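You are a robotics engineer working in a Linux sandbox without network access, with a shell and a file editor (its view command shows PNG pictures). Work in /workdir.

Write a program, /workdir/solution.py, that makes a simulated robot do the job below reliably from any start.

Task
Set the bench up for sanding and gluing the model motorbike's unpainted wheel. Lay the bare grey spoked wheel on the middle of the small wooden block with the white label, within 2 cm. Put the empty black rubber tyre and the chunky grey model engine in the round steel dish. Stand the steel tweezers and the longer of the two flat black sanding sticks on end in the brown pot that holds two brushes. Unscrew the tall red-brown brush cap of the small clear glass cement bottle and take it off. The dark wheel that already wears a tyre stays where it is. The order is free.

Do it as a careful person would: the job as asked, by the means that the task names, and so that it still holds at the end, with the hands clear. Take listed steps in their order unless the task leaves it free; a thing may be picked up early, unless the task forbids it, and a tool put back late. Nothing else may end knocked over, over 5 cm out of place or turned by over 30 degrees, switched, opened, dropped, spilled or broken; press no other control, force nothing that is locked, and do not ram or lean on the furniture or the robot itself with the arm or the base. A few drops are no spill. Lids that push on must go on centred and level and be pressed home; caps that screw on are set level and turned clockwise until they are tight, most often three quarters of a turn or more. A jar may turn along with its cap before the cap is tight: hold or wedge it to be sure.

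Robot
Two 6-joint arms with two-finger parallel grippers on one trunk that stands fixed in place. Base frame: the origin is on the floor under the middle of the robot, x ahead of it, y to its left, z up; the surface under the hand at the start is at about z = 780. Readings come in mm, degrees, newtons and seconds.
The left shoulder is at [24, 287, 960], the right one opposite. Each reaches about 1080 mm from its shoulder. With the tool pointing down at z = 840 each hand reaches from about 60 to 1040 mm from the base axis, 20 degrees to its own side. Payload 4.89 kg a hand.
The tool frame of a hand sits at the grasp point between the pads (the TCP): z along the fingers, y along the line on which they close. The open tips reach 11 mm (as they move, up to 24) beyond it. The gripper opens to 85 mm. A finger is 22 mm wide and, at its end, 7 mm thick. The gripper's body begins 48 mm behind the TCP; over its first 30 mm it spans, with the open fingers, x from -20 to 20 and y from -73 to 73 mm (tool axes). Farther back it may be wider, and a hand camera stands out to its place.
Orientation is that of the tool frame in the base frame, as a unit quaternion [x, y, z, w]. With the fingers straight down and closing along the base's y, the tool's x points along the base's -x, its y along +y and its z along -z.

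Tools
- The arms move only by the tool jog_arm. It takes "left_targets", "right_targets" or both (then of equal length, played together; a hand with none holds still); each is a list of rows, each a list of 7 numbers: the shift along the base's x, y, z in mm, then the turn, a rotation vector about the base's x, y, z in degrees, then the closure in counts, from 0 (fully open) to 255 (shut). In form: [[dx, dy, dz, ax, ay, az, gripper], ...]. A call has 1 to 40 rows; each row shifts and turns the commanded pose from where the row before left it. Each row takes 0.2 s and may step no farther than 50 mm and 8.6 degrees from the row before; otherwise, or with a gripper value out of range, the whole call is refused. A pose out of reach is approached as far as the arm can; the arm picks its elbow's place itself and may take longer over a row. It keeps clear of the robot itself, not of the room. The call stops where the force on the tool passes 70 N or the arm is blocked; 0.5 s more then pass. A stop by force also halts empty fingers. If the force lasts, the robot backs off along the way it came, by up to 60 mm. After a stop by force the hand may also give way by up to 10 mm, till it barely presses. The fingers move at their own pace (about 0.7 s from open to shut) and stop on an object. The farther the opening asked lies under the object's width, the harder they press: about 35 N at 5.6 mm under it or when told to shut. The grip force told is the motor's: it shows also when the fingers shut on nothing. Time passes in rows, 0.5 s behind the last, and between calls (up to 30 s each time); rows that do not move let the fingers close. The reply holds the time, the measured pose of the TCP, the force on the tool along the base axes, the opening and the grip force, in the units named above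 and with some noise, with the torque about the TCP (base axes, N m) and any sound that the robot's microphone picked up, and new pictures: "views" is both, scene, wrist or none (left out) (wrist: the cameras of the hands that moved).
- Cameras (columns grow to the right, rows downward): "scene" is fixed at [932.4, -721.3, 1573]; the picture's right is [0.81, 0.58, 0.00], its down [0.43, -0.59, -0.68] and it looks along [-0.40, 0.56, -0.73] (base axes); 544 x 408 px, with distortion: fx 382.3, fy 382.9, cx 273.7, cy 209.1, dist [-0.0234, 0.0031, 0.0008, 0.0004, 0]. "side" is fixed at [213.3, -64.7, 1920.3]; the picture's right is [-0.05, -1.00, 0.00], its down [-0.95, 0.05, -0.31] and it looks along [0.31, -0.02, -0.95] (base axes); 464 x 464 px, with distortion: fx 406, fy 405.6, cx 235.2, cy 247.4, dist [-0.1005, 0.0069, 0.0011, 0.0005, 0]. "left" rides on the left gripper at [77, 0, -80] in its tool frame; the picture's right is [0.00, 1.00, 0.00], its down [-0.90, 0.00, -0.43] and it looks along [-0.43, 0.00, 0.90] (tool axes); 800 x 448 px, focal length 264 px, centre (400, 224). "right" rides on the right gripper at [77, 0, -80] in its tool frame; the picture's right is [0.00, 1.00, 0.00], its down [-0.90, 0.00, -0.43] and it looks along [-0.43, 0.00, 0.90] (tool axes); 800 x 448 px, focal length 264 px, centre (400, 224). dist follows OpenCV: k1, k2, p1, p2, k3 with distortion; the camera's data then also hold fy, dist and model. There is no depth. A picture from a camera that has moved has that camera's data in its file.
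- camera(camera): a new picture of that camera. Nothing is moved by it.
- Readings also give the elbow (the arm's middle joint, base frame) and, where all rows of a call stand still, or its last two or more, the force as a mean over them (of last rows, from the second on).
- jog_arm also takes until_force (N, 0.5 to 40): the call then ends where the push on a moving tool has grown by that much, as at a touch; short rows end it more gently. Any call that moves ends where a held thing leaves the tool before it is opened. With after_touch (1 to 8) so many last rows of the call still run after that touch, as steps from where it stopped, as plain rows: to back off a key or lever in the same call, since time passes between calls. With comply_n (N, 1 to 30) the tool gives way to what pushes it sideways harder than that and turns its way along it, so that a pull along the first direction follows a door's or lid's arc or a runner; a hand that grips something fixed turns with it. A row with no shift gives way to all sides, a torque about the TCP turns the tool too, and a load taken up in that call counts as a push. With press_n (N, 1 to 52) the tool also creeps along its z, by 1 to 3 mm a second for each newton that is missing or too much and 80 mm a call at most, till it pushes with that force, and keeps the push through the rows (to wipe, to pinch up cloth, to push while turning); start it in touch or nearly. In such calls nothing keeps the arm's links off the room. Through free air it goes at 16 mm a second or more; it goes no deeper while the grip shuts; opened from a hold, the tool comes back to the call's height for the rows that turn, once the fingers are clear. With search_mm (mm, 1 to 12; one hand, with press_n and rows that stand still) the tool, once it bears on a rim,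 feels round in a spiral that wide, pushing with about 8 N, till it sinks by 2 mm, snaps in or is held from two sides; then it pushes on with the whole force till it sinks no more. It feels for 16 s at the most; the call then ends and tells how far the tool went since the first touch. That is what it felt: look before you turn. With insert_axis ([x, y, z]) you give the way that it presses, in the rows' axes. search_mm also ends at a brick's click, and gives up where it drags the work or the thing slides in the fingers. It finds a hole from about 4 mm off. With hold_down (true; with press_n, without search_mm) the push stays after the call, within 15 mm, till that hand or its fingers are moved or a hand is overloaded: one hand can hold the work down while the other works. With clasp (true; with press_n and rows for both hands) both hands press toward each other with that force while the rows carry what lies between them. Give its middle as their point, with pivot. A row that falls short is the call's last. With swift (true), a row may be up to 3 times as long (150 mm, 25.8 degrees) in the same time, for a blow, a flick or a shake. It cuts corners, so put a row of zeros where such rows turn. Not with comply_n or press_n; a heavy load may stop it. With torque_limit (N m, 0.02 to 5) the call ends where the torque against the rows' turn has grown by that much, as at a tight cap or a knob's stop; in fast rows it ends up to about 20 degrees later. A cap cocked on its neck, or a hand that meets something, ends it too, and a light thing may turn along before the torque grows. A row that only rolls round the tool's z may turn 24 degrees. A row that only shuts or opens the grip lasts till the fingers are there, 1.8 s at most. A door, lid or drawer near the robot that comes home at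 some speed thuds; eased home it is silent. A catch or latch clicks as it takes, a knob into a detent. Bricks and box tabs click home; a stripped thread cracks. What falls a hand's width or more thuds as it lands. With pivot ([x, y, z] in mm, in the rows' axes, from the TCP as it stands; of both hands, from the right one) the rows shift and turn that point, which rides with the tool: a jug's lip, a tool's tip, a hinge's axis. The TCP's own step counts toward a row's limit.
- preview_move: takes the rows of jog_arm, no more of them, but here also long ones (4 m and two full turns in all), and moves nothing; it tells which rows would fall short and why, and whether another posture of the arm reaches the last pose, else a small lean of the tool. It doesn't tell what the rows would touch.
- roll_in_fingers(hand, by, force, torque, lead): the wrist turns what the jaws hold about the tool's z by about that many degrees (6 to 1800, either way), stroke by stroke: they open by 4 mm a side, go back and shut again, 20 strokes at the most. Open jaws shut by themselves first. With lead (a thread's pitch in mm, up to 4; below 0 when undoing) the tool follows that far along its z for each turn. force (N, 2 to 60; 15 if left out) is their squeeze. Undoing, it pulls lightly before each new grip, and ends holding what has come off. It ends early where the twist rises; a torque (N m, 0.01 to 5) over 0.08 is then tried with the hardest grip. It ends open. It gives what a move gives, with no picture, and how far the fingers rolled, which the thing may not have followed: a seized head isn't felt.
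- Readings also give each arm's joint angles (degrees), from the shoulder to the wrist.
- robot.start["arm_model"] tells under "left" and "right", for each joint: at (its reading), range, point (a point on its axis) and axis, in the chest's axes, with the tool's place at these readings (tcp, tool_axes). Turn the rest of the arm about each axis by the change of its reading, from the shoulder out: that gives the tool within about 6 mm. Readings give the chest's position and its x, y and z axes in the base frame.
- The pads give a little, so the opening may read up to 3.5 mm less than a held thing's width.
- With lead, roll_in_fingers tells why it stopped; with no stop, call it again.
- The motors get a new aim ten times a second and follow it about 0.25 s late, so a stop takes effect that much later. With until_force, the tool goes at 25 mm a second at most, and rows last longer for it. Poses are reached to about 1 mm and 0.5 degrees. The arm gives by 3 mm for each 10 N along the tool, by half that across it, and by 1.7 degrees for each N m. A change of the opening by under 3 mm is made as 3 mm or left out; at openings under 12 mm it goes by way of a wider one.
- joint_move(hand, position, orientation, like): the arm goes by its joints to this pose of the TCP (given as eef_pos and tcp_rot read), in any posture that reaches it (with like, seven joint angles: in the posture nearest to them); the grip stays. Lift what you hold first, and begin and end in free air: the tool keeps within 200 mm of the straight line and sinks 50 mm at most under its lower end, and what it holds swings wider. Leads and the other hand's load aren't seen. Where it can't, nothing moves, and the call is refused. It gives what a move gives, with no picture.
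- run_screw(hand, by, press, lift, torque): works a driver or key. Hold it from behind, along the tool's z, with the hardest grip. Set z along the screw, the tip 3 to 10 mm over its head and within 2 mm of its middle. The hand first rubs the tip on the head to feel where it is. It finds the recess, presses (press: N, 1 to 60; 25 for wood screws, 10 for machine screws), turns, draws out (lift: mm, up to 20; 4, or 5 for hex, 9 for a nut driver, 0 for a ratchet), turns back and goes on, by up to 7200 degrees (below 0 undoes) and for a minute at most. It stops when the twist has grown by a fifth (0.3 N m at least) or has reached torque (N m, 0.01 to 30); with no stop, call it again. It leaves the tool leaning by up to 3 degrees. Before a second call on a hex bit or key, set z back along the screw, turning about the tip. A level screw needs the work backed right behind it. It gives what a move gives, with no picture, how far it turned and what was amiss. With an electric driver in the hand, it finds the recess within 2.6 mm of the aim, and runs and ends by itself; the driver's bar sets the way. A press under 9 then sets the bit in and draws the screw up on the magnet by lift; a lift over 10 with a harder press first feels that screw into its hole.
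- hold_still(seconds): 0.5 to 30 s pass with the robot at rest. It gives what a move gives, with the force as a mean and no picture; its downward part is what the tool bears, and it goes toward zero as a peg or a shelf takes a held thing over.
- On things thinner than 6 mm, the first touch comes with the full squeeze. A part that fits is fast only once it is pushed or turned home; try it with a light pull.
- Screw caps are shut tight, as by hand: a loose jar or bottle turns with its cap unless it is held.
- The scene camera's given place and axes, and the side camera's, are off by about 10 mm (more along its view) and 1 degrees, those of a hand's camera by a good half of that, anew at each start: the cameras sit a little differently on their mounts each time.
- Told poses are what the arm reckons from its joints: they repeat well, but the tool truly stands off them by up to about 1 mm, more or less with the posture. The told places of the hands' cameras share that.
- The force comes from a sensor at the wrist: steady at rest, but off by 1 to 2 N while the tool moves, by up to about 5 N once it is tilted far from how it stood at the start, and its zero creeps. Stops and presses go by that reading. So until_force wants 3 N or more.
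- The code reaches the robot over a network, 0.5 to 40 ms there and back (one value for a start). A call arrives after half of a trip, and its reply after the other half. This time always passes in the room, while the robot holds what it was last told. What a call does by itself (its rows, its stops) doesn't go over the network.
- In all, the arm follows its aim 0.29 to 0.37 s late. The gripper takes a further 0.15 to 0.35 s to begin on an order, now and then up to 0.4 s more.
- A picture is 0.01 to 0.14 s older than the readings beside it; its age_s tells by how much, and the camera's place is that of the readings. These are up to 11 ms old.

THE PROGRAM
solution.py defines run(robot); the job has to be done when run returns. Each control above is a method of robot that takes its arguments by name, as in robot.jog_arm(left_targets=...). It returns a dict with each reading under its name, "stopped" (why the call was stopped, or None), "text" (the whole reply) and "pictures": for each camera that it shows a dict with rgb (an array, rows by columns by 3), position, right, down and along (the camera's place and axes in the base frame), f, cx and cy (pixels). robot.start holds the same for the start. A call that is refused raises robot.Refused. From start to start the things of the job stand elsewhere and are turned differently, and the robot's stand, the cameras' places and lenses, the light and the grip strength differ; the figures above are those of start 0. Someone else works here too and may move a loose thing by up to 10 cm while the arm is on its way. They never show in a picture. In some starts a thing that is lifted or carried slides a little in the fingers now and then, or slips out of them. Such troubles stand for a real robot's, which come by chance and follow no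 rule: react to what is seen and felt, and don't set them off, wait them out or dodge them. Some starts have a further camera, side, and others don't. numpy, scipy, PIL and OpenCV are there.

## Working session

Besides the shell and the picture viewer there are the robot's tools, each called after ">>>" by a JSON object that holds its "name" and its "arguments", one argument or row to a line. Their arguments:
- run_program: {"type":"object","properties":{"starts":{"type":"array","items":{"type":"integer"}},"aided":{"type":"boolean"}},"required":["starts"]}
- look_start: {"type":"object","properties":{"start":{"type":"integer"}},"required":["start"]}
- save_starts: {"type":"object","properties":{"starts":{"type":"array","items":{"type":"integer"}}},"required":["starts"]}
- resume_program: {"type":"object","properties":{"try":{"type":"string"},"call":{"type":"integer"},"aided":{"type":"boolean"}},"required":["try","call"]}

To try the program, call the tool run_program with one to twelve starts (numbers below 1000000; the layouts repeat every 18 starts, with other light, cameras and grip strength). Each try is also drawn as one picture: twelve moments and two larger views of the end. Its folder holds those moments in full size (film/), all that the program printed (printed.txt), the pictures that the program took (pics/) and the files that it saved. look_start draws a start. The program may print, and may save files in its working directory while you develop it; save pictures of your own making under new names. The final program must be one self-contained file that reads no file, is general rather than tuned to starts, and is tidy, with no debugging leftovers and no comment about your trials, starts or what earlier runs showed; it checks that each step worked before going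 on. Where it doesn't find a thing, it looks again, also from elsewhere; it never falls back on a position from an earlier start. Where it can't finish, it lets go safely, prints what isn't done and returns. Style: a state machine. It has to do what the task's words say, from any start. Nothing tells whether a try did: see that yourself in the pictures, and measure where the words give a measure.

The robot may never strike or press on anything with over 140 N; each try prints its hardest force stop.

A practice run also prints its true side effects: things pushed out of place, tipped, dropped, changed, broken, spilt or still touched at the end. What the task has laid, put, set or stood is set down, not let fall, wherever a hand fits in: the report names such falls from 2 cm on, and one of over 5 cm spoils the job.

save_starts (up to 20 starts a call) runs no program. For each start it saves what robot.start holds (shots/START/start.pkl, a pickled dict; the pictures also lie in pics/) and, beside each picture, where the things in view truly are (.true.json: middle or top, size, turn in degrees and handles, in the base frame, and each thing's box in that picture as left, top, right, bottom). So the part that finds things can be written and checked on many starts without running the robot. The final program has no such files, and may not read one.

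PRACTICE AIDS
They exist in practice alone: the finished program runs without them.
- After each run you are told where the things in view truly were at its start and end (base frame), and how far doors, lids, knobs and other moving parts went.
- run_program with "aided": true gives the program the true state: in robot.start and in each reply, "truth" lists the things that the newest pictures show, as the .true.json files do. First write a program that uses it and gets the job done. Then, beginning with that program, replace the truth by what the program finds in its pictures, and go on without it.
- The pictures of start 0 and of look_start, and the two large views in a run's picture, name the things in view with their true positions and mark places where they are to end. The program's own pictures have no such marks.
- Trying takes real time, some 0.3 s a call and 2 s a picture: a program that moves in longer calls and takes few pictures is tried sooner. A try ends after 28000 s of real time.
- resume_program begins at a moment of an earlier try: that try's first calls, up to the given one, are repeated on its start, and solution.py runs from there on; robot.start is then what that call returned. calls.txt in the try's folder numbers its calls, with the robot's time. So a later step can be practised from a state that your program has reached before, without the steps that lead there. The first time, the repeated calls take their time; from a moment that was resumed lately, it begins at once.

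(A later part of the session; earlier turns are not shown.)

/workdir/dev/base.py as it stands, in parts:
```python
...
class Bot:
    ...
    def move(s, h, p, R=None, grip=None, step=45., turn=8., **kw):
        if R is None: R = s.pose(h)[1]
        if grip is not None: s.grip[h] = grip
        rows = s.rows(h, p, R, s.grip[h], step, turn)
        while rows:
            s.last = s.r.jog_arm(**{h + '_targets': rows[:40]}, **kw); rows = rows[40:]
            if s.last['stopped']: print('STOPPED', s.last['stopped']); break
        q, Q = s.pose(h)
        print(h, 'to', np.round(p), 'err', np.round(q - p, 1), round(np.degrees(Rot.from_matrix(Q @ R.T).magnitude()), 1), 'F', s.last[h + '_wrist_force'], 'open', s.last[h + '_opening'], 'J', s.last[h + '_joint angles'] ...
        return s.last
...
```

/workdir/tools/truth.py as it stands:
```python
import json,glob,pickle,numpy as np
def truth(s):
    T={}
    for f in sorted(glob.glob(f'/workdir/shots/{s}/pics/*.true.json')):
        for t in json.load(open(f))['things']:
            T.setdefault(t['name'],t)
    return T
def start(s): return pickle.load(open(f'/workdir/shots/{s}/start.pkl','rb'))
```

View /workdir/view/a.png

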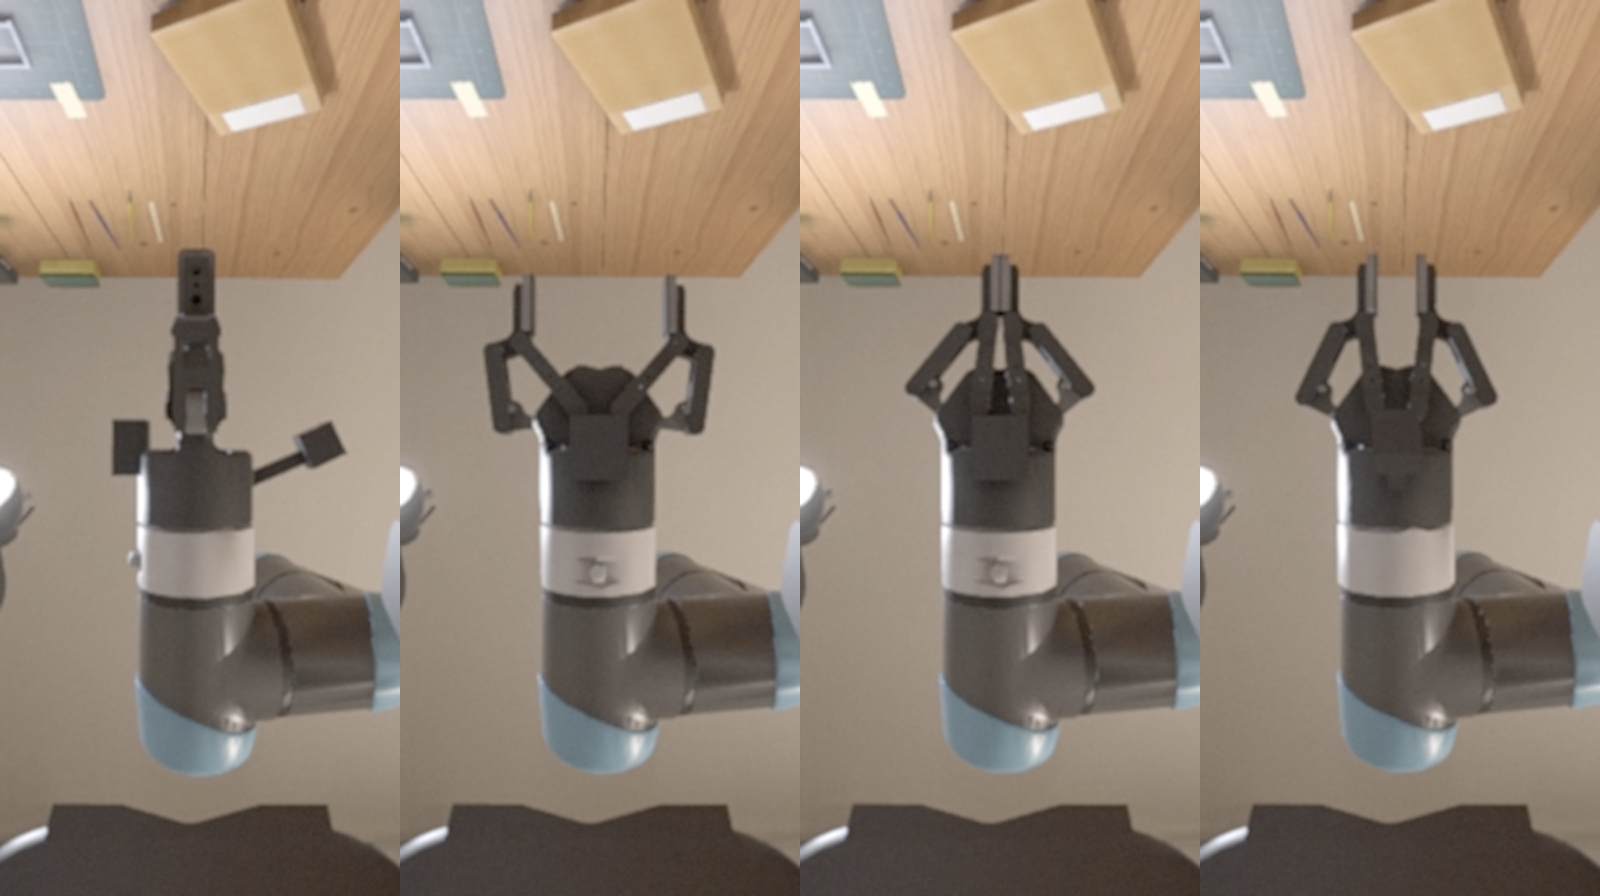

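```bash
cd /workdir; cat > dev/vis0.py <<'E'
import numpy as np, cv2, pickle, glob
from scipy.spatial.transform import Rotation as Rot
from scipy.optimize import least_squares
BENCH=780.
class View:
    def __init__(s,pic,mount=np.zeros(6)):
        s.rgb=np.ascontiguousarray(pic['rgb']); s.f=pic['f']; s.c=np.array([pic['cx'],pic['cy']])-0.5
        s.R0=Rot.from_matrix(np.array([pic['right'],pic['down'],pic['along']]).T).as_matrix(); s.p0=np.array(pic['position'],float)
        s.set(mount)
    def set(s,m):
        s.R=s.R0@Rot.from_rotvec(m[:3],degrees=True).as_matrix(); s.p=s.p0+s.R0@m[3:]
    def project(s,P):
        q=(np.asarray(P,float)-s.p)@s.R
        return q[...,:2]/q[...,2:]*s.f+s.c
    def rays(s,uv):
        uv=np.asarray(uv,float)
        d=np.concatenate([(uv-s.c)/s.f,np.ones(uv.shape[:-1]+(1,))],-1)@s.R.T
        return d/np.linalg.norm(d,axis=-1,keepdims=True)
    def hit(s,uv,z):
        d=s.rays(uv); return s.p+d*((z-s.p[2])/d[...,2:])
    def H(s,x0,y0,res,z):
        K=np.array([[s.f,0,s.c[0]],[0,s.f,s.c[1]],[0,0,1]])
        return K@s.R.T@np.array([[0,res,x0-s.p[0]],[res,0,y0-s.p[1]],[0,0,z-s.p[2]]])
    def warp(s,im,x0,y0,nx,ny,res,z):
        return cv2.warpPerspective(im,s.H(x0,y0,res,z),(ny,nx),flags=cv2.INTER_LINEAR|cv2.WARP_INVERSE_MAP)
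def mask():
    m=np.full((448,800),255,np.uint8)
    cv2.fillPoly(m,[np.array([[245,255],[325,255],[325,400],[475,400],[475,255],[555,255],[800,380],[800,448],[0,448],[0,380]])],0)
    return m
def calibrate(views):
    sift=cv2.SIFT_create(3000,contrastThreshold=0.02); F=[]
    for v in views:
        c=v.hit(v.c,BENCH); x0,y0=c[0]-300,c[1]-350
        g=cv2.cvtColor(v.rgb,cv2.COLOR_RGB2GRAY)
        o=v.warp(g,x0,y0,600,700,1.,BENCH+2); m=cv2.erode(v.warp(mask(),x0,y0,600,700,1.,BENCH+2),np.ones((9,9)))
        k,d=sift.detectAndCompute(o,m)
        P=np.array([[x0+q.pt[1],y0+q.pt[0],BENCH+2] for q in k]); F.append((P,v.project(P),d))
    M=[]
    for i in range(len(views)):
        for j in range(i):
            near=np.linalg.norm(F[i][0][:,None]-F[j][0][None],axis=2)<35
            mm=cv2.BFMatcher().knnMatch(F[i][2],F[j][2],2,mask=near.astype(np.uint8))
            g=[m[0] for m in mm if len(m)==2 and m[0].distance<0.6*m[1].distance]
            if len(g)>8: M.append((i,j,F[i][1][[m.queryIdx for m in g]],F[j][1][[m.trainIdx for m in g]]))
    print([(i,j,len(a)) for i,j,a,b in M])
    def tri():
        E=[];Z=[]
        for i,j,a,b in M:
            da,db=views[i].rays(a),views[j].rays(b); n=np.cross(da,db); nn=np.linalg.norm(n,axis=1); w=views[j].p-views[i].p
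            ta=np.einsum('ij,ij->i',np.cross(w,db),n)/nn**2; tb=np.einsum('ij,ij->i',np.cross(w,da),n)/nn**2
            E.append((n@w)/nn/np.hypot(ta,tb)*264); Z.append((views[i].p[2]+da[:,2]*ta+views[j].p[2]+db[:,2]*tb)/2)
        return np.concatenate(E),np.concatenate(Z)
    def res(m):
        for v in views: v.set(m)
        return np.concatenate([tri()[0],m/[2,2,2,20,20,20]])
    m=np.zeros(6)
    for sc in (2,.3):
        r=least_squares(res,m,loss='cauchy',f_scale=sc); m=r.x
    res(m); E,Z=tri()
    print('mount',m.round(2),'med',np.median(abs(E)).round(3),'sd',(np.sqrt(np.diag(np.linalg.inv(r.jac.T@r.jac)))*.2).round(2),'z',np.percentile(Z,[10,25,50,75,90]).round(1))
    return m
def load(pat): return [pickle.load(open(f,'rb'))['pic'] for f in sorted(glob.glob(pat))]
E
python3 - <<'E'
import sys,time; sys.path.insert(0,'dev')
from vis0 import *
t=time.time()
mR=calibrate([View(p) for p in load('runs/003_start3/*calR.pkl')])
mL=calibrate([View(p) for p in load('runs/003_start3/*calL.pkl')]); print(time.time()-t)
np.save('dev/m3.npy',[mR,mL])
V=[View(p,mR) for p in load('runs/003_start3/*bottle.pkl')]
out=[]
for v in V:
    c=v.project([829,-138,815]).astype(int); k=6
    im=cv2.resize(v.rgb[c[1]-60:c[1]+60,c[0]-45:c[0]+45,::-1],None,fx=k,fy=k,interpolation=cv2.INTER_CUBIC)
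    im=(255*(im/255.)**0.7).astype(np.uint8)
    a=np.linspace(0,2*np.pi,40)
    for r,z in ((21,783),(21,815),(13,824),(13,850)):
        for q in (v.project(np.c_[829+r*np.cos(a),-138+r*np.sin(a),z+0*a])-c+[45,60]+.5)*k: cv2.circle(im,tuple(q.astype(int)),1,(0,255,0),-1)
    out.append(im)
cv2.imwrite('view/a.png',np.hstack(out))
E
```

```text
[(1, 0, 112), (2, 0, 153), (2, 1, 130), (3, 0, 150), (3, 1, 72), (3, 2, 116), (4, 0, 108), (4, 1, 91), (4, 2, 92), (4, 3, 81)]
mount [ 0.16  0.63 -0.86 -1.33  6.55 -3.32] med 0.227 sd [0.03 0.03 0.03 0.16 0.16 0.1 ] z [777.1 779.4 780.8 782.2 787.1]
[(1, 0, 121), (2, 0, 110), (2, 1, 79), (3, 0, 150), (3, 1, 73), (3, 2, 87), (4, 0, 112), (4, 1, 105), (4, 2, 82), (4, 3, 74)]
mount [ 0.24 -0.1   0.75 -0.47 -3.16  3.24] med 0.312 sd [0.03 0.03 0.04 0.15 0.18 0.12] z [778.2 781.2 782.9 786.7 791.4]
4.679386377334595
```

View /workdir/view/a.png

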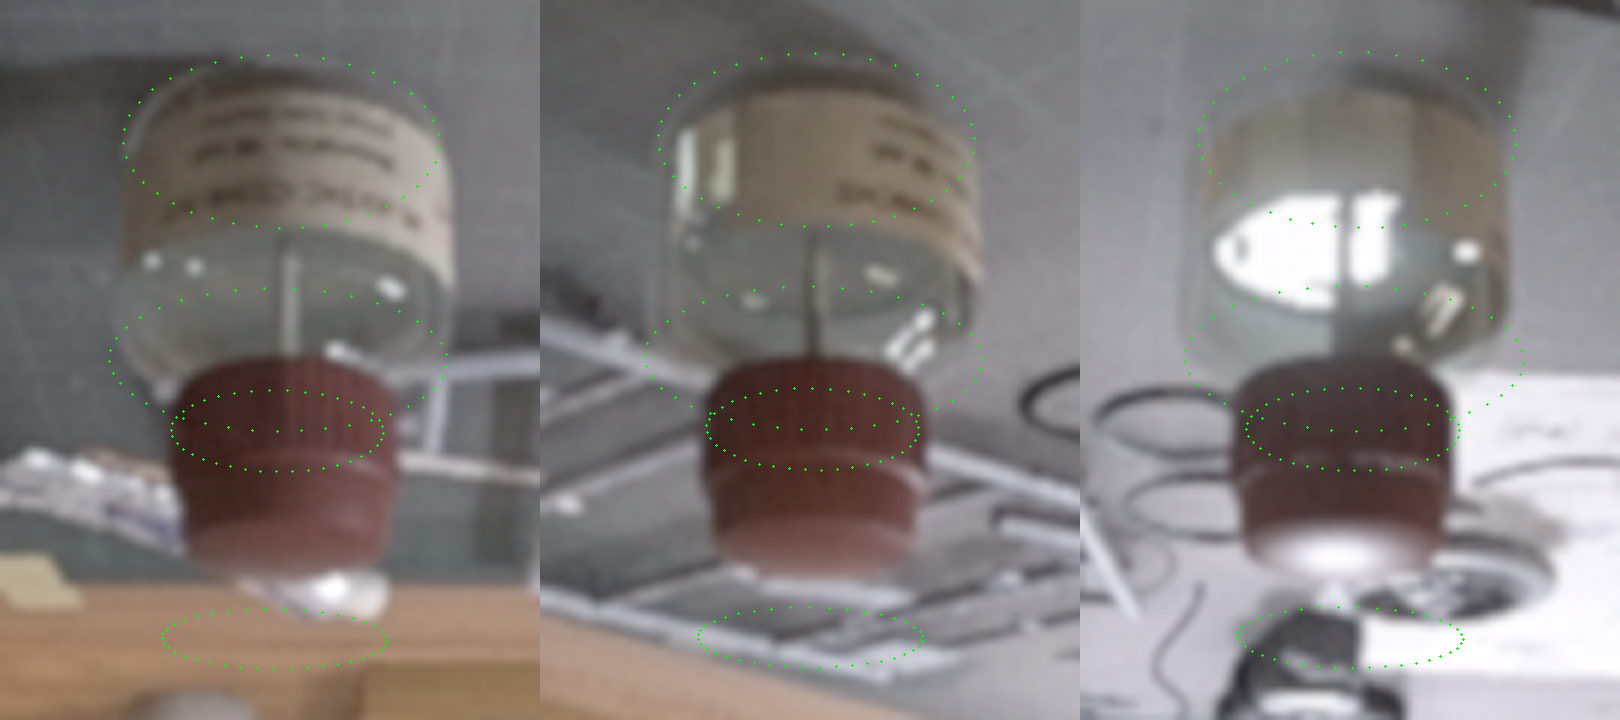

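```bash
cd /workdir; python3 - <<'E'
import sys; sys.path.insert(0,'tools')
from truth import *
def ray(s,u,v,cam='scene'):
    p=start(s)['pictures'][cam]; d=p['along']+(u-p['cx'])/p['f']*p['right']+(v-p['cy'])/p['f']*p['down']
    off=truth(s)['glass cement bottle']['centre'][0]-779
    return p['position'][0]-off,p['position'][2],d[0]/d[2]
L=[ray(3,0,235),ray(3,205,407),ray(4,226,407),ray(4,543,378),ray(2,0,95),ray(2,135,407),ray(1,543,258),ray(1,400,407),ray(6,0,290),ray(6,150,407)]
for z in (1300,1350,1400,1450,1500): print(z,[round(x+(z-z0)*k) for x,z0,k in L])
E
python3 - <<'E'
import cv2,numpy as np
a=[cv2.imread(f'/workdir/shots/{s}/pics/000_scene.png') for s in (5,16)]
b=[cv2.imread(f'/workdir/shots/{s}/pics/000_side.png') for s in (1,12)]
cv2.imwrite('/workdir/view/a.png',np.vstack([np.hstack(a),cv2.resize(np.hstack(b),(1088,544))]))
E
```

```text
1300 [960, 961, 942, 932, 976, 956, 930, 912, 952, 969]
1350 [970, 970, 945, 936, 975, 956, 917, 901, 955, 971]
1400 [979, 979, 948, 940, 973, 957, 904, 891, 959, 972]
1450 [988, 988, 951, 944, 972, 957, 892, 880, 962, 973]
1500 [997, 997, 954, 948, 971, 957, 879, 869, 965, 975]
```

View /workdir/view/a.png

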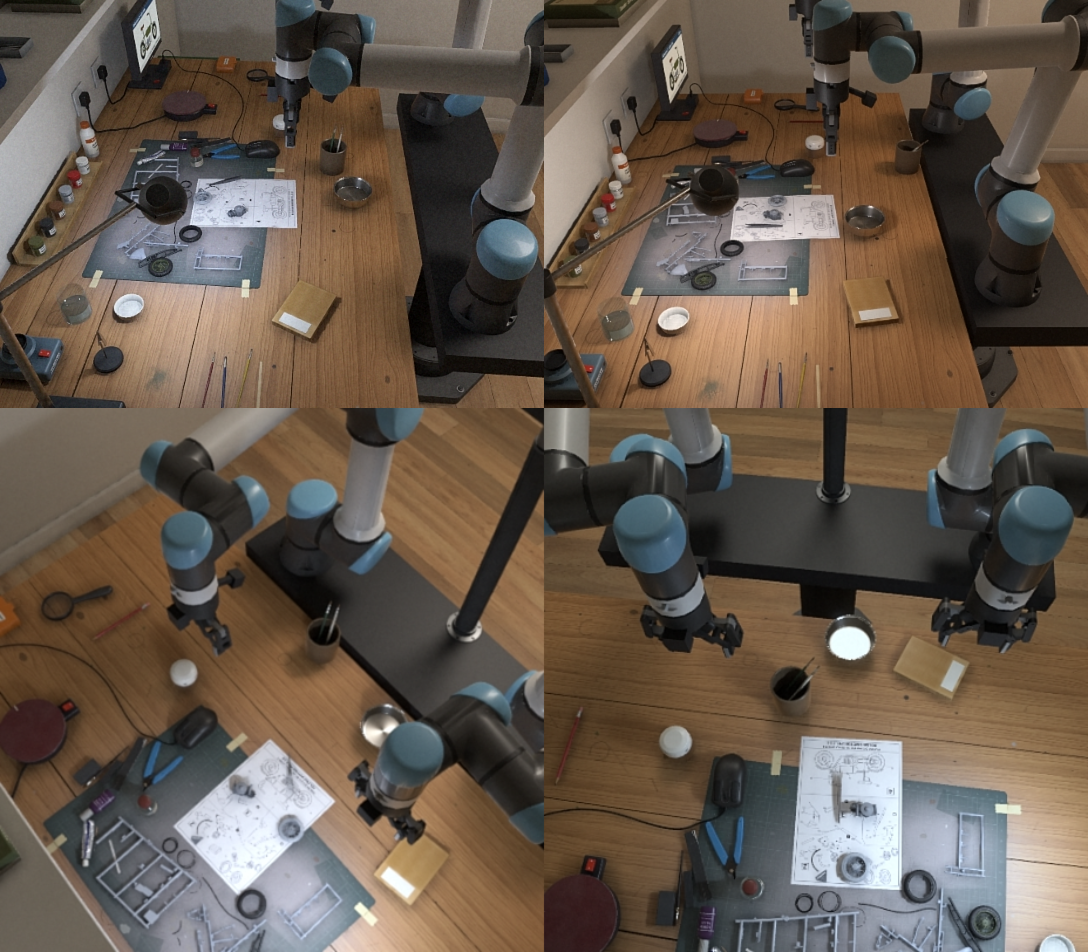

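```bash
cd /workdir; mkdir -p src; cat > src/00_head.py <<'E'
"""Sets a model maker's bench up for sanding and gluing a wheel.

Lengths are in mm, angles in degrees, places in the robot's base frame.
A hand pose is (x, y, z, yaw, tilt), with the jaws always closing level. At yaw 0 and tilt 0 the
fingers point down and the camera is on the robot's side; a positive tilt leans the fingertips
away from the camera's side, towards the direction of yaw.
"""
import itertools
from dataclasses import dataclass, field

import cv2
import numpy as np
from scipy import ndimage
from scipy.optimize import least_squares, minimize
from scipy.spatial.transform import Rotation

BENCH = 780.0           # the wooden top
MAT = BENCH + 3.0       # the cutting mat and the sheet on it
E
cat > src/10_arm.py <<'E'


# ---------------------------------------------------------------------------- geometry and arms

CAMERA_IN_TOOL = np.array([77.0, 0.0, -80.0])
FULL_OPEN = 85.0


def heading(angle):
    """Level unit vectors in the given directions."""
    a = np.radians(angle)
    return np.stack([np.cos(a), np.sin(a), np.zeros_like(a)], -1)


def bearing(vector):
    return float(np.degrees(np.arctan2(vector[1], vector[0])))


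def wrap(angle, period=360.0):
    return (angle + period / 2) % period - period / 2


def tool_axes(poses):
    """Rotation matrices (columns: the tool's x, y, z) of hand poses."""
    poses = np.asarray(poses, float)
    ahead, tilt = heading(poses[..., 3]), np.radians(poses[..., 4])[..., None]
    up = np.array([0.0, 0.0, 1.0])
    return np.stack([-ahead * np.cos(tilt) - up * np.sin(tilt), heading(poses[..., 3] + 90),
                     ahead * np.sin(tilt) - up * np.cos(tilt)], -1)


def pose_with(point, in_tool, yaw, tilt):
    """The hand pose that brings a point given in the tool frame to a place in the room."""
    axes = tool_axes([0, 0, 0, yaw, tilt])
    return np.array([*(np.asarray(point, float) - axes @ np.asarray(in_tool, float)), yaw, tilt])


def raised(pose, by):
    return np.asarray(pose, float) + [0, 0, by, 0, 0]


def between(start, goal, step=45.0, turn=8.0):
    """Poses from start (left out) to goal, one for each row of a move."""
    change = np.asarray(goal, float) - start
    count = int(np.ceil(max(np.linalg.norm(change[:3]) / step, np.hypot(*change[3:]) / turn, 1)))
    return start + change * (np.arange(1, count + 1) / count)[:, None]


def tip_reach(opening):
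    """How far the fingertips stand beyond the TCP; the linkage swings them out as they shut."""
    return 57.0 * np.sqrt(1 - (opening / 114.0 - 0.087) ** 2) - 32.5


def hand_balls(opening):
    """The hand as balls (x, y, z, radius) in the tool frame; the first four are the fingers."""
    half, tip = opening / 2, tip_reach(opening)
    pairs = [(half + 6, tip - 11, 13), (half + 6, tip - 28, 13), (half + 13, tip - 52, 22), (52, -72, 23), (15, -72, 27)]
    balls = [(0, side * y, z, r) for y, z, r in pairs for side in (-1, 1)]
    return np.array(balls + [(0, 0, -130, 42), (0, 0, -185, 42), (0, 0, -242, 58), (-41, 0, -97, 23), (82, 0, -98, 21)], float)


class Arm:
    """One arm: its closed-form kinematics, and the pose and opening it was last told."""

    def __init__(self, name, start):
        self.name = name
        self.inward = 1.0 if name == "right" else -1.0
        model = start["arm_model"][name]
        point = np.array(model["point"]) + start["chest position"]
        hinge = np.array(model["axis"][1])
        self.limits = np.array(model["range"])
        self.base = point[0]
        self.upper = np.linalg.norm(np.cross(point[3] - point[1], hinge))
        self.fore = np.linalg.norm(np.cross(point[4] - point[3], hinge))
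        self.offset = abs((point[5] - point[0]) @ hinge)
        self.link = np.linalg.norm(np.cross(point[6] - point[5], model["axis"][6]))
        self.hand = abs((np.array(model["tcp"]) + start["chest position"] - point[5]) @ model["axis"][6])
        self.opening = FULL_OPEN
        self.load = np.zeros((0, 4))        # what the hand holds, as balls in the tool frame
        self.pose = np.zeros(5)
        self.adopt(start)

    def measured(self, reply):
        """The pose that the readings tell, with the yaw unwrapped as the wrist's joint has it."""
        axes = Rotation.from_quat(reply[self.name + "_tcp_rot"]).as_matrix()
        joints = reply[self.name + "_joint angles"]
        near = self.inward * (joints[0] - joints[6])
        yaw = near + wrap(bearing(axes[:, 1]) - 90 - near)
        tilt = np.degrees(np.arctan2(axes[:, 2] @ heading(yaw), -axes[2, 2]))
        return np.array([*reply[self.name + "_eef_pos"], yaw, tilt])

    def adopt(self, reply):
        """Takes the measured pose for the commanded one, as after a stop."""
        self.pose = self.measured(reply)
        self.axes = Rotation.from_quat(reply[self.name + "_tcp_rot"]).as_matrix()

    def posture(self, poses, opening=None):
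        """For each pose: degrees to the nearest joint limit (negative out of reach) and the arm's balls."""
        poses = np.atleast_2d(poses)
        axes = tool_axes(poses)
        tool_x, tool_z = axes[:, :, 0], axes[:, :, 2]
        wrist = poses[:, :3] - self.hand * tool_z
        out = wrist[:, :2] - self.base[:2]
        radius = np.maximum(np.linalg.norm(out, axis=1), self.offset + 1e-6)
        pan = np.degrees(np.arctan2(out[:, 1], out[:, 0]) - self.inward * np.arcsin(self.offset / radius))
        ahead, across = heading(pan), heading(pan + 90)
        link = np.cross(tool_z, across)
        link /= np.linalg.norm(link, axis=1, keepdims=True)
        inward = self.inward * across
        fore_end = wrist - self.link * link - self.offset * inward
        far, high = np.sum((fore_end - self.base) * ahead, 1), fore_end[:, 2] - self.base[2]
        cosine = (far ** 2 + high ** 2 - self.upper ** 2 - self.fore ** 2) / (2 * self.upper * self.fore)
        elbow = np.arccos(np.clip(cosine, -1, 1))
        shoulder = np.arctan2(far, high) - np.arctan2(self.fore * np.sin(elbow), self.upper + self.fore * np.cos(elbow))
        pitch = np.arctan2(-link[:, 2], np.sum(link * ahead, 1))
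        roll = np.degrees(np.arctan2(np.sum(np.cross(link, tool_x) * tool_z, 1), -np.sum(link * tool_x, 1)))
        roll = poses[:, 3] - pan + wrap(roll - poses[:, 3] + pan)
        joints = np.column_stack([self.inward * pan, *np.degrees([shoulder, elbow, shoulder + elbow - pitch]), roll])
        limits = self.limits[[0, 1, 3, 4, 6]] + [[0, 0], [0, 0], [8, 0], [0, 0], [0, 0]]
        slack = np.minimum(joints - limits[:, 0], limits[:, 1] - joints).min(1)
        slack = np.minimum(slack, (radius - self.offset - 50) / 2)

        elbow_at = self.base + self.upper * (ahead * np.sin(shoulder)[:, None] + [0, 0, 1] * np.cos(shoulder)[:, None])
        links = [(wrist - self.link * link, 48), (wrist - self.link * link / 2, 45), (fore_end + 65 * inward, 45),
                 (fore_end - 8 * inward, 50), (elbow_at, 65), (elbow_at + 138 * inward, 70)]
        links += [(elbow_at + (fore_end - elbow_at) * k, 47) for k in np.linspace(0.17, 0.85, 5)]
        links += [(self.base + (elbow_at - self.base) * k + 138 * inward, 60) for k in np.linspace(0, 0.8, 5)]
        local = np.vstack([hand_balls(self.opening if opening is None else opening), self.load])
        hand = poses[:, None, :3] + np.einsum("nij,kj->nki", axes, local[:, :3])
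        centres = np.concatenate([hand, np.stack([c for c, _ in links], 1)], 1)
        return slack, centres, np.r_[local[:, 3], [r for _, r in links]]

    def yaws(self, yaw, near):
        """The unwrapped values of a yaw that the wrist may reach at a place."""
        out = bearing(np.asarray(near)[:2] - self.base[:2])
        return [y for y in out + wrap(yaw - out) + np.array([-360, 0, 360]) if abs(y - out) < 230]
E
cat > dev/t_arm.py <<'E'
import sys,re,ast; sys.path.insert(0,'tools')
from truth import *
exec(open('src/00_head.py').read()+open('src/10_arm.py').read().replace("        limits = self.limits[","        self.J=joints\n        limits = self.limits["))
import glob
st=start(3); A={n:Arm(n,st) for n in ('left','right')}
print({k:v for k,v in vars(A['left']).items() if k in ('base','upper','fore','offset','link','hand','pose')})
for f in sorted(glob.glob('runs/003_start3/*.pkl'))[:26:2]:
    r=pickle.load(open(f,'rb'))['reply']
    n='left' if 'calL' in f else 'right'
    p=A[n].measured(r); s,c,rad=A[n].posture(p); print(n,p.round(),A[n].J.round(1),r[n+'_joint angles'],s.round(),c[0,20].round(),r[n+'_elbow'])
print([round(tip_reach(w),1) for w in (0,19,35,52,69,85)])
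E
python3 dev/t_arm.py
```

```text
{'base': array([ 60. , 420.1, 960. ]), 'upper': np.float64(424.9982889670188), 'fore': np.float64(391.99501882076527), 'offset': np.float64(134.02186), 'link': np.float64(100.03217585214372), 'hand': np.float64(241.9993300000001), 'pose': array([ 5.41900000e+02,  2.53000000e+02,  1.10340000e+03, -1.14591406e-01,
        1.14591406e-01])}
right [700.  -0. 980.   0.  -0.] [[ 23.2  39.1  60.9  99.9 -23.2]] [23.2, 39.1, 0.0, 60.8, 99.8, 90.1, 23.2] [51.] [ 252. -188. 1290.] [303.8, -308.0, 1290.0]
right [680.  60. 950. -50.  15.] [[ 32.4  43.1  60.2 105.4 -81.9]] [32.4, 43.1, 0.0, 60.2, 105.5, 104.8, 81.9] [50.] [ 231. -148. 1270.] [301.1, -258.0, 1269.8]
right [701. -81. 950.  90.   0.] [[ 17.3  34.3  73.5 107.8  72.7]] [17.3, 34.2, 0.0, 73.6, 107.8, 90.0, -72.8] [64.] [ 248. -217. 1311.] [286.0, -342.0, 1310.9]
right [ 784. -192.  880.   50.   40.] [[ -2.3  37.   98.5 162.6  44.8]] [-2.3, 37.0, 0.0, 98.4, 162.4, 59.4, -44.8] [65.] [ 321. -292. 1300.] [316.0, -423.2, 1299.1]
right [ 450. -149.  818.    0.    0.] [[ 18.4  15.6 126.4 142.  -18.3]] [18.4, 15.6, 0.0, 126.4, 142.1, 89.9, 18.3] [38.] [ 125. -253. 1369.] [166.8, -377.0, 1369.0]
right [ 450. -150.  815.   -0.    0.] [[ 18.3  16.  126.7 142.8 -18.6]] [18.2, 15.9, 0.0, 126.8, 142.8, 90.0, 18.5] [37.] [ 128. -252. 1369.] [169.1, -376.9, 1368.9]
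right [ 450. -150.  815.    0.    0.] [[ 18.2  16.1 126.6 142.7 -18. ]] [18.2, 16.1, 0.0, 126.6, 142.7, 90.0, 18.0] [37.] [ 129. -252. 1368.] [169.2, -377.0, 1368.0]
left [700.  50. 981.  -0.   0.] [[ 19.6  35.   67.6 102.7  19.5]] [19.6, 35.0, 0.0, 67.5, 102.6, 90.0, 19.6] [58.] [ 243.  208. 1308.] [287.9, 331.1, 1308.0]
left [680.  -1. 951.  50.  15.] [[ 28.7  37.6  69.8 110.4  78.4]] [28.6, 37.8, 0.0, 69.5, 110.0, 104.8, 78.4] [60.] [ 222.  175. 1297.] [285.0, 289.1, 1296.0]
left [701. 120. 949. -90.  -0.] [[ 14.2  31.9  77.4 109.2 -75.6]] [14.2, 32.0, 0.0, 77.2, 108.9, 90.1, -75.6] [67.] [ 244.  231. 1321.] [277.1, 357.8, 1320.0]
right [ 501.  -41. 1130.   90.   65.] [[  3.4  -0.8 115.4 121.7  82.2]] [3.4, -0.7, 0.0, 115.3, 121.3, 25.7, -82.4] [49.] [  46. -282. 1385.] [54.0, -413.1, 1385.1]
right [ 501.  -41. 1130.   90.   65.] [[  3.4  -0.8 115.4 121.7  82.2]] [3.4, -0.7, 0.0, 115.3, 121.3, 25.7, -82.4] [49.] [  46. -282. 1385.] [54.0, -413.1, 1385.1]
right [ 501.  -41. 1130.   90.   65.] [[  3.4  -0.8 115.4 121.7  82.2]] [3.4, -0.7, 0.0, 115.3, 121.3, 25.7, -82.4] [49.] [  46. -282. 1385.] [54.0, -413.1, 1385.1]
[np.float64(24.3), np.float64(24.3), np.float64(23.1), np.float64(20.5), np.float64(16.2), np.float64(10.4)]
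```

```bash
cd /workdir; cat > src/20_view.py <<'E'


# ---------------------------------------------------------------------------- pictures

@dataclass
class Grid:
    """A level raster over the bench: rows run along x, columns along y."""
    x: float
    y: float
    rows: int
    cols: int
    cell: float = 1.0

    @classmethod
    def around(cls, centre, half, cell=1.0):
        count = int(2 * half / cell) + 1
        return cls(centre[0] - half, centre[1] - half, count, count, cell)

    def place(self, row, col):
        return np.stack([self.x + np.asarray(row) * self.cell, self.y + np.asarray(col) * self.cell], -1)

    def points(self):
        return self.place(*np.mgrid[:self.rows, :self.cols])

    def sample(self, image, points):
        """Values of a raster at places on the bench."""
        points = np.asarray(points, float)
        index = [(points[..., 0] - self.x) / self.cell, (points[..., 1] - self.y) / self.cell]
        if image.ndim == 3:
            return np.stack([self.sample(image[..., k], points) for k in range(image.shape[2])], -1)
        return ndimage.map_coordinates(image, np.reshape(index, (2, -1)), order=1, mode="nearest").reshape(points.shape[:-1])


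def finger_hulls(opening):
    """Corner points, in the tool frame, of the convex parts of the hand that its camera sees."""
    half, tip = opening / 2, tip_reach(opening)
    pad = [(11, half, tip), (11, half + 8, tip), (11, half + 13, tip - 12), (11, half, tip - 38), (11, half + 13, tip - 38)]
    link = [(15, half - 3, tip - 38), (15, half + 14, tip - 38), (15, half + 32, tip - 45), (20, 66, -75),
            (20, 60, -92), (20, 4, -75), (20, half - 8, tip - 48)]
    palm = [(20, 0, -47), (20, 20, -47), (20, 40, -70), (20, 0, -90)]
    return [np.array([(a * x, side * y, z) for x, y, z in part for a in (-1, 1)]) for part in (pad, link, palm) for side in (-1, 1)]


class View:
    """A hand camera's picture, with the camera's pose and the pixels that the robot itself does not hide."""

    def __init__(self, picture, hand, hulls, balls, mount=None):
        self.hand, self.hulls, self.balls = hand, hulls, balls
        self.rgb = np.asarray(picture["rgb"], np.float32)
        self.focal = picture["f"]
        self.centre = np.array([picture["cx"], picture["cy"]]) - 0.5
        self.told_eye = np.array(picture["position"], float)
        self.told_axes = Rotation.from_matrix(np.array([picture[k] for k in ("right", "down", "along")]).T).as_matrix()
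        self.remount(np.zeros(6) if mount is None else mount)
        self.mask_robot(margin=45 if mount is None else 13)

    def remount(self, mount):
        """Corrects the told pose by how the camera really sits: a rotation vector and a shift in its own axes."""
        self.axes = self.told_axes @ Rotation.from_rotvec(mount[:3], degrees=True).as_matrix()
        self.eye = self.told_eye + self.told_axes @ mount[3:]

    def mask_robot(self, margin):
        height, width = self.rgb.shape[:2]
        rays = self.rays(np.stack(np.meshgrid(np.arange(2, width, 4), np.arange(2, height, 4)), -1))
        offset = self.balls[:, :3] - self.eye
        tangent = np.sqrt(np.maximum(np.sum(offset ** 2, 1) - self.balls[:, 3] ** 2, 1))
        hidden = cv2.resize((rays @ offset.T > tangent).any(-1).astype(np.uint8), (width, height), interpolation=cv2.INTER_NEAREST)
        for hull in self.hulls:
            corners = np.clip(self.project(hull), -5000, 5000).astype(np.int32)
            cv2.fillConvexPoly(hidden, cv2.convexHull(corners), 1)
        self.free = 1 - cv2.dilate(hidden, np.ones((margin, margin), np.uint8)).astype(np.float32)
        self.free[[0, 1, -2, -1]] = self.free[:, [0, 1, -2, -1]] = 0

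    def project(self, points):
        local = (np.asarray(points, float) - self.eye) @ self.axes
        return local[..., :2] / np.maximum(local[..., 2:], 1.0) * self.focal + self.centre

    def rays(self, pixels):
        flat = (np.asarray(pixels, float) - self.centre) / self.focal
        rays = np.concatenate([flat, np.ones_like(flat[..., :1])], -1) @ self.axes.T
        return rays / np.linalg.norm(rays, axis=-1, keepdims=True)

    def flatten(self, image, grid, z):
        """An image of this view as seen from straight above, true to scale for things at height z."""
        lens = np.array([[self.focal, 0, self.centre[0]], [0, self.focal, self.centre[1]], [0, 0, 1]])
        plane = np.array([[0, grid.cell, grid.x - self.eye[0]], [grid.cell, 0, grid.y - self.eye[1]], [0, 0, z - self.eye[2]]])
        return cv2.warpPerspective(image, lens @ self.axes.T @ plane, (grid.cols, grid.rows),
                                   flags=cv2.INTER_LINEAR | cv2.WARP_INVERSE_MAP)

    def weight(self, grid, z, widest=52.0):
        """How well this view sees each cell at height z: 1 from straight above, 0 if hidden or too slanted."""
        xs = grid.x + grid.cell * np.arange(grid.rows, dtype=np.float32)[:, None] - np.float32(self.eye[0])
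        ys = grid.y + grid.cell * np.arange(grid.cols, dtype=np.float32)[None] - np.float32(self.eye[1])
        slant = (xs ** 2 + ys ** 2) / np.float32(((self.eye[2] - z) * np.tan(np.radians(widest))) ** 2)
        return np.maximum(1 - slant, 0) * (self.flatten(self.free, grid, z) > 0.99)


def find_mount(views):
    """How a hand camera really sits on its mount: the correction that makes rays to the same spots meet."""
    sift = cv2.SIFT_create(3000, contrastThreshold=0.015)
    spots = []
    for view in views:
        grid = Grid.around(view.eye[:2] + 100 * view.axes[:2, 2], 400)
        grey = view.flatten(view.rgb.mean(2), grid, MAT).astype(np.uint8)
        seen = cv2.erode((view.weight(grid, MAT) > 0).astype(np.uint8), np.ones((9, 9), np.uint8))
        keys, codes = sift.detectAndCompute(grey, seen)
        places = np.array([[*grid.place(k.pt[1], k.pt[0]), MAT] for k in keys]).reshape(-1, 3)
        spots.append((places, view.project(places), codes))
    pairs = []
    for (first, a), (second, b) in itertools.combinations(zip(views, spots), 2):
        if min(len(a[0]), len(b[0])) < 10:
            continue
        near = (np.linalg.norm(a[0][:, None, :2] - b[0][None, :, :2], axis=2) < 40).astype(np.uint8)
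        matches = [m[0] for m in cv2.BFMatcher().knnMatch(a[2], b[2], 2, mask=near)
                   if len(m) == 2 and m[0].distance < 0.6 * m[1].distance]
        if len(matches) > 8:
            pairs.append((first, second, a[1][[m.queryIdx for m in matches]], b[1][[m.trainIdx for m in matches]]))
    if len(pairs) < 3:
        return None

    def misses(mount):
        for view in views:
            view.remount(mount)
        gaps = [mount / [2, 2, 2, 20, 20, 20]]
        for first, second, here, there in pairs:
            a, b = first.rays(here), second.rays(there)
            normal = np.cross(a, b)
            span = np.hypot((first.eye[2] - MAT) / a[:, 2], (second.eye[2] - MAT) / b[:, 2])
            gaps.append(normal @ (second.eye - first.eye) / np.linalg.norm(normal, axis=1) / span * first.focal)
        return np.concatenate(gaps)

    mount = np.zeros(6)
    for tolerance in (3.0, 1.0, 0.3):
        mount = least_squares(misses, mount, loss="cauchy", f_scale=tolerance).x
    return mount if np.median(np.abs(misses(mount))) < 0.8 else None
E
cat > src/30_rig.py <<'E'


# ---------------------------------------------------------------------------- moving

# Room that the arms keep out of, as (low corner, high corner).
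KEEP_OUT = np.array([
    [[610, 340, 1095], [2000, 2000, 2000]],         # the desk lamp
    [[900, -2000, 1190], [2000, 2000, 2000]],       # the shelf
    [[1120, -2000, 0], [2000, 2000, 2000]],         # the wall
    [[-200, -50, 0], [50, 50, 2000]],               # the robot's mast
    [[-200, -600, 0], [175, 600, 800]],             # the robot's mounting plate
], float)
BENCH_GRID = Grid(120.0, -700.0, 201, 281, 5.0)


class Setback(Exception):
    """A step did not work; the state machine decides what follows."""


class Relief:
    """How high things stand on the bench, for keeping hands and loads clear of them."""

    def __init__(self, height):
        self.height, self.cache = height, {}

    def gap(self, centres, radii):
        """Height of each ball above the lowest place where it could rest."""
        gaps = np.empty(centres.shape[:-1])
        sizes = np.ceil(radii / 5) * 5
        for size in np.unique(sizes):
            if size not in self.cache:
                span = np.arange(-size, size + 1, BENCH_GRID.cell)
                depth = size ** 2 - span[:, None] ** 2 - span ** 2
                self.cache[size] = ndimage.grey_dilation(self.height, footprint=depth >= 0, structure=np.sqrt(np.abs(depth)))
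            part = centres[..., sizes == size, :]
            gaps[..., sizes == size] = part[..., 2] - BENCH_GRID.sample(self.cache[size], part) + size - radii[sizes == size]
        return gaps


class Rig:
    """The robot: checked routes, moves, readings and pictures."""

    def __init__(self, robot):
        self.robot, self.reply = robot, robot.start
        self.left, self.right = Arm("left", robot.start), Arm("right", robot.start)
        self.mounts = {}
        self.relief = Relief(np.full((BENCH_GRID.rows, BENCH_GRID.cols), BENCH + 135))

    def other(self, arm):
        return self.left if arm is self.right else self.right

    def reading(self, arm, name):
        return np.array(self.reply[f"{arm.name}_{name}"], float)

    def margins(self, arm, poses, opening=None, reaching=False, other_pose=None):
        """For each pose, the least of its joint slack and its gaps to bench, room and other arm.

        With reaching, the fingers and their load may touch what is on the bench."""
        slack, centres, radii = arm.posture(poses, opening)
        floor = self.relief.gap(centres, radii)
        if reaching:
            count = len(hand_balls(0))
            floor[:, :4] = floor[:, count:count + len(arm.load)] = np.inf
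        outside = np.maximum(KEEP_OUT[:, 0] - centres[:, :, None], centres[:, :, None] - KEEP_OUT[:, 1])
        room = np.linalg.norm(np.maximum(outside, 0), axis=-1).min(-1) - radii
        own = np.linalg.norm(centres[:, :-10, None] - centres[:, None, -5:], axis=-1) - radii[:-10, None] - radii[-5:]
        other = self.other(arm)
        _, balls, sizes = other.posture(other.pose if other_pose is None else other_pose)
        apart = np.linalg.norm(centres[:, :, None] - balls[0], axis=-1) - radii[:, None] - sizes
        return np.min([slack, floor.min(1), room.min(1) + 5, own[:, :len(hand_balls(0))].min((1, 2)), apart.min((1, 2))], 0)

    def route(self, arm, goal, start=None, margin=6.0):
        """The lowest clear way (up, across, down) to a pose, as a list of corner poses, or None."""
        start = arm.pose if start is None else start
        if self.margins(arm, goal)[0] < min(margin, 3):
            return None
        detours = [None] + [(x, y * arm.inward) for x, y in ((560, -150), (480, 50), (620, -350))]
        for detour, level in itertools.product(detours, (0, 20, 45, 75, 110, 150, 200)):
            level += min(start[2], goal[2])
            corners = [raised(start, max(level - start[2], 0)), raised(goal, max(level - goal[2], 0)), np.array(goal, float)]
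            if detour:
                middle = (corners[0] + corners[1]) / 2
                corners.insert(1, np.array([*detour, middle[2], middle[3], 0.0]))
            legs = [between(a, b, 20, 6) for a, b in zip([start] + corners, corners)]
            ends = self.margins(arm, np.array([start, goal])).min()
            if self.margins(arm, np.vstack(legs)).min() >= min(margin, ends - 1):
                return corners
        return None

    def follow(self, arm, poses, opening=None, **options):
        """Plays one row for each pose. Returns why the move stopped, or None."""
        arm.opening = arm.opening if opening is None else float(np.clip(opening, 0, FULL_OPEN))
        closure = int(round(255 * (1 - arm.opening / FULL_OPEN)))
        for first in range(0, len(poses), 40):
            rows, pose, axes = [], arm.pose, arm.axes
            for following in poses[first:first + 40]:
                turn = Rotation.from_matrix(tool_axes(following) @ axes.T).as_rotvec(degrees=True)
                rows.append([*np.round([*(following[:3] - pose[:3]), *turn], 4).tolist(), closure])
                pose, axes = np.array(following, float), tool_axes(following)
            self.reply = self.robot.jog_arm(**{arm.name + "_targets": rows}, **options)
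            arm.pose, arm.axes = pose, axes
            short = np.linalg.norm(self.reading(arm, "eef_pos") - pose[:3]) > 12
            if self.reply["stopped"] or short:
                arm.adopt(self.reply)
                return self.reply["stopped"] or "the arm fell short"
        return None

    def move(self, arm, corners, step=45.0, opening=None):
        """Moves through corner poses and insists on arriving."""
        corners = [arm.pose] + list(corners)
        poses = []
        for a, b in zip(corners, corners[1:]):
            if np.abs(b - a).max() > 0.01:
                poses += [*between(a, b, step), b]
        why = self.follow(arm, poses or [arm.pose], opening)
        if why:
            raise Setback(f"the {arm.name} hand was stopped: {why}")

    def travel(self, arm, goal, step=45.0, opening=None):
        corners = self.route(arm, goal)
        if corners is None:
            raise Setback(f"no clear way for the {arm.name} hand")
        self.move(arm, corners, step, opening)

    def park(self, arm):
        """Takes a hand out to its own side, clear of the work."""
        goal = np.array([330.0, -690.0 * arm.inward, 1060.0, -20.0 * arm.inward, 0.0])
        if np.abs(arm.pose - goal).max() > 5:
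            self.travel(arm, goal)

    def grip(self, arm, opening):
        """Drives the fingers and returns the opening that they come to."""
        self.follow(arm, [arm.pose], opening)
        return float(self.reading(arm, "opening"))

    def look(self, arm):
        picture = self.robot.camera(camera=arm.name)["pictures"][arm.name]
        pose, opening = arm.measured(self.reply), float(self.reading(arm, "opening"))
        hulls = [pose[:3] + hull @ tool_axes(pose).T for hull in finger_hulls(opening)]
        balls = []
        for each in (arm, self.other(arm)):
            _, centres, radii = each.posture(each.pose)
            balls.append(np.column_stack([centres[0], radii * 1.15]))
        return View(picture, arm.name, hulls, np.vstack([balls[0][len(hand_balls(0)):], balls[1]]), self.mounts.get(arm.name))
E
cat > dev/collect.py <<'E'

import pickle
SURVEY = [(470, 350, 1020, 20, -20), (340, 170, 1020, -20, -15), (480, 60, 1020, -40, 0), (560, 180, 1000, 50, 0),
          (640, 120, 1000, -60, -20), (730, 110, 990, 35, -5), (770, 20, 980, -15, 10)]
def close_poses(rig, arm, xy, height=200):
    best = None
    for tilt in (0, -15, 15, -30):
        for dy in range(-150, 151, 30):
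            yaw = bearing(np.array(xy) - arm.base[:2]) + dy
            c = (height) * np.tan(np.radians(tilt + 13))
            poses = np.array([pose_with([*xy, MAT + height] - heading(yaw) * (c + a) + heading(yaw + 90) * b, CAMERA_IN_TOOL, yaw, tilt) for a, b in ((50, 0), (0, 70), (-50, 0), (0, -70))])
            if rig.margins(arm, poses).min() > 8:
                cost = abs(dy) / 5 + abs(tilt)
                if best is None or cost < best[0]: best = (cost, poses)
    return best and best[1]
def run(robot):
    rig = Rig(robot); log = {}
    T = {t['name']: t for t in robot.start['truth']}
    def snap(arm, key):
        v = rig.look(arm); log.setdefault(key, []).append(v); return v
    rig.park(rig.right)
    for arm in (rig.left, rig.right):
        for x, y, z, yaw, tilt in SURVEY:
            s = -arm.inward
            rig.travel(arm, np.array([x, y * s, z, yaw * s, tilt], float)); snap(arm, 'survey')
        m = find_mount([v for v in log['survey'] if v.hand == arm.name]); print(arm.name, m)
        rig.mounts[arm.name] = m
        if arm is rig.left: rig.park(arm)
    H = np.full((BENCH_GRID.rows, BENCH_GRID.cols), BENCH + 60)
    H[np.linalg.norm(BENCH_GRID.points() - T['brush pot']['centre'][:2], axis=-1) < 75] = 912
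    rig.relief = Relief(H)
    T['steel parts dish'] = dict(centre=T['dish']['top'])
    for arm, names in ((rig.right, ('broad sanding stick', 'glass cement bottle', 'brush pot', 'steel tweezers', 'grey model engine')), (rig.left, ('grey spoked wheel', 'black rubber tyre', 'wooden display base', 'steel parts dish'))):
        for n in names:
            for h in ((270,) if n == 'brush pot' else (200, 240, 280)):
                poses = close_poses(rig, arm, T[n]['centre'][:2], h)
                if poses is not None: break
            if poses is None: print('no view', n); continue
            for p in poses:
                rig.travel(arm, p); snap(arm, n)
        rig.park(arm)
    for vs in log.values():
        for v in vs: v.rgb = v.rgb.astype(np.uint8); v.free = None
    pickle.dump(dict(views={k: [vars(v) for v in vs] for k, vs in log.items()}, mounts=rig.mounts), open('views.pkl', 'wb'))
E
cat src/00_head.py src/10_arm.py src/20_view.py src/30_rig.py dev/collect.py > solution.py
cat > dev/t_plan.py <<'E'
import sys; sys.path.insert(0,'tools')
from truth import *
exec(open('solution.py').read())
class R: start=start(3)
rig=Rig(R)
for arm in (rig.right,rig.left):
    g=np.array([330.0, -690.0 * arm.inward, 1060.0, -20.0 * arm.inward, 0.0]); print(rig.route(arm,g) is not None); arm.pose=g
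for arm in (rig.left,rig.right):
    p=g0=arm.pose
    for x,y,z,yaw,tilt in SURVEY:
        s=-arm.inward; g=np.array([x,y*s,z,yaw*s,tilt],float); r=rig.route(arm,g,p); print(arm.name,g,rig.margins(arm,g).round(),r and len(r)); p=g
    r=rig.route(arm,g0,p); print(r)
E
python3 dev/t_plan.py
```

```text
False
False
left [ 470.  350. 1020.   20.  -20.] [-15.] None
left [ 340.  170. 1020.  -20.  -15.] [-15.] None
left [ 480.   60. 1020.  -40.    0.] [-15.] None
left [ 560.  180. 1000.   50.    0.] [-15.] None
left [ 640.  120. 1000.  -60.  -20.] [-15.] None
left [730. 110. 990.  35.  -5.] [-15.] None
left [770.  20. 980. -15.  10.] [-15.] None
None
right [ 470. -350. 1020.  -20.  -20.] [-15.] None
right [ 340. -170. 1020.   20.  -15.] [-15.] None
right [ 480.  -60. 1020.   40.    0.] [-15.] None
right [ 560. -180. 1000.  -50.    0.] [-15.] None
right [ 640. -120. 1000.   60.  -20.] [-15.] None
right [ 730. -110.  990.  -35.   -5.] [-15.] None
right [770. -20. 980.  15.  10.] [-15.] None
None
```

```bash
cd /workdir; sed -i 's/np.linspace(0, 0.8, 5)/np.linspace(0.15, 0.8, 5)/' src/10_arm.py; cat src/00_head.py src/10_arm.py src/20_view.py src/30_rig.py dev/collect.py > solution.py; python3 dev/t_plan.py
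```

```text
True
True
left [ 470.  350. 1020.   20.  -20.] [9.] 3
left [ 340.  170. 1020.  -20.  -15.] [48.] 3
left [ 480.   60. 1020.  -40.    0.] [48.] 3
left [ 560.  180. 1000.   50.    0.] [48.] 3
left [ 640.  120. 1000.  -60.  -20.] [39.] 4
left [730. 110. 990.  35.  -5.] [10.] 3
left [770.  20. 980. -15.  10.] [33.] 3
[array([770.,  20., 980., -15.,  10.]), array([ 560. ,  150. , 1020. ,    2.5,    0. ]), array([ 330.,  690., 1060.,   20.,    0.]), array([ 330.,  690., 1060.,   20.,    0.])]
right [ 470. -350. 1020.  -20.  -20.] [49.] 3
right [ 340. -170. 1020.   20.  -15.] [48.] 3
right [ 480.  -60. 1020.   40.    0.] [48.] 3
right [ 560. -180. 1000.  -50.    0.] [48.] 3
right [ 640. -120. 1000.   60.  -20.] [39.] 3
right [ 730. -110.  990.  -35.   -5.] [36.] 3
right [770. -20. 980.  15.  10.] [33.] 3
[array([770., -20., 980.,  15.,  10.]), array([ 330., -690., 1060.,  -20.,    0.]), array([ 330., -690., 1060.,  -20.,    0.])]
```

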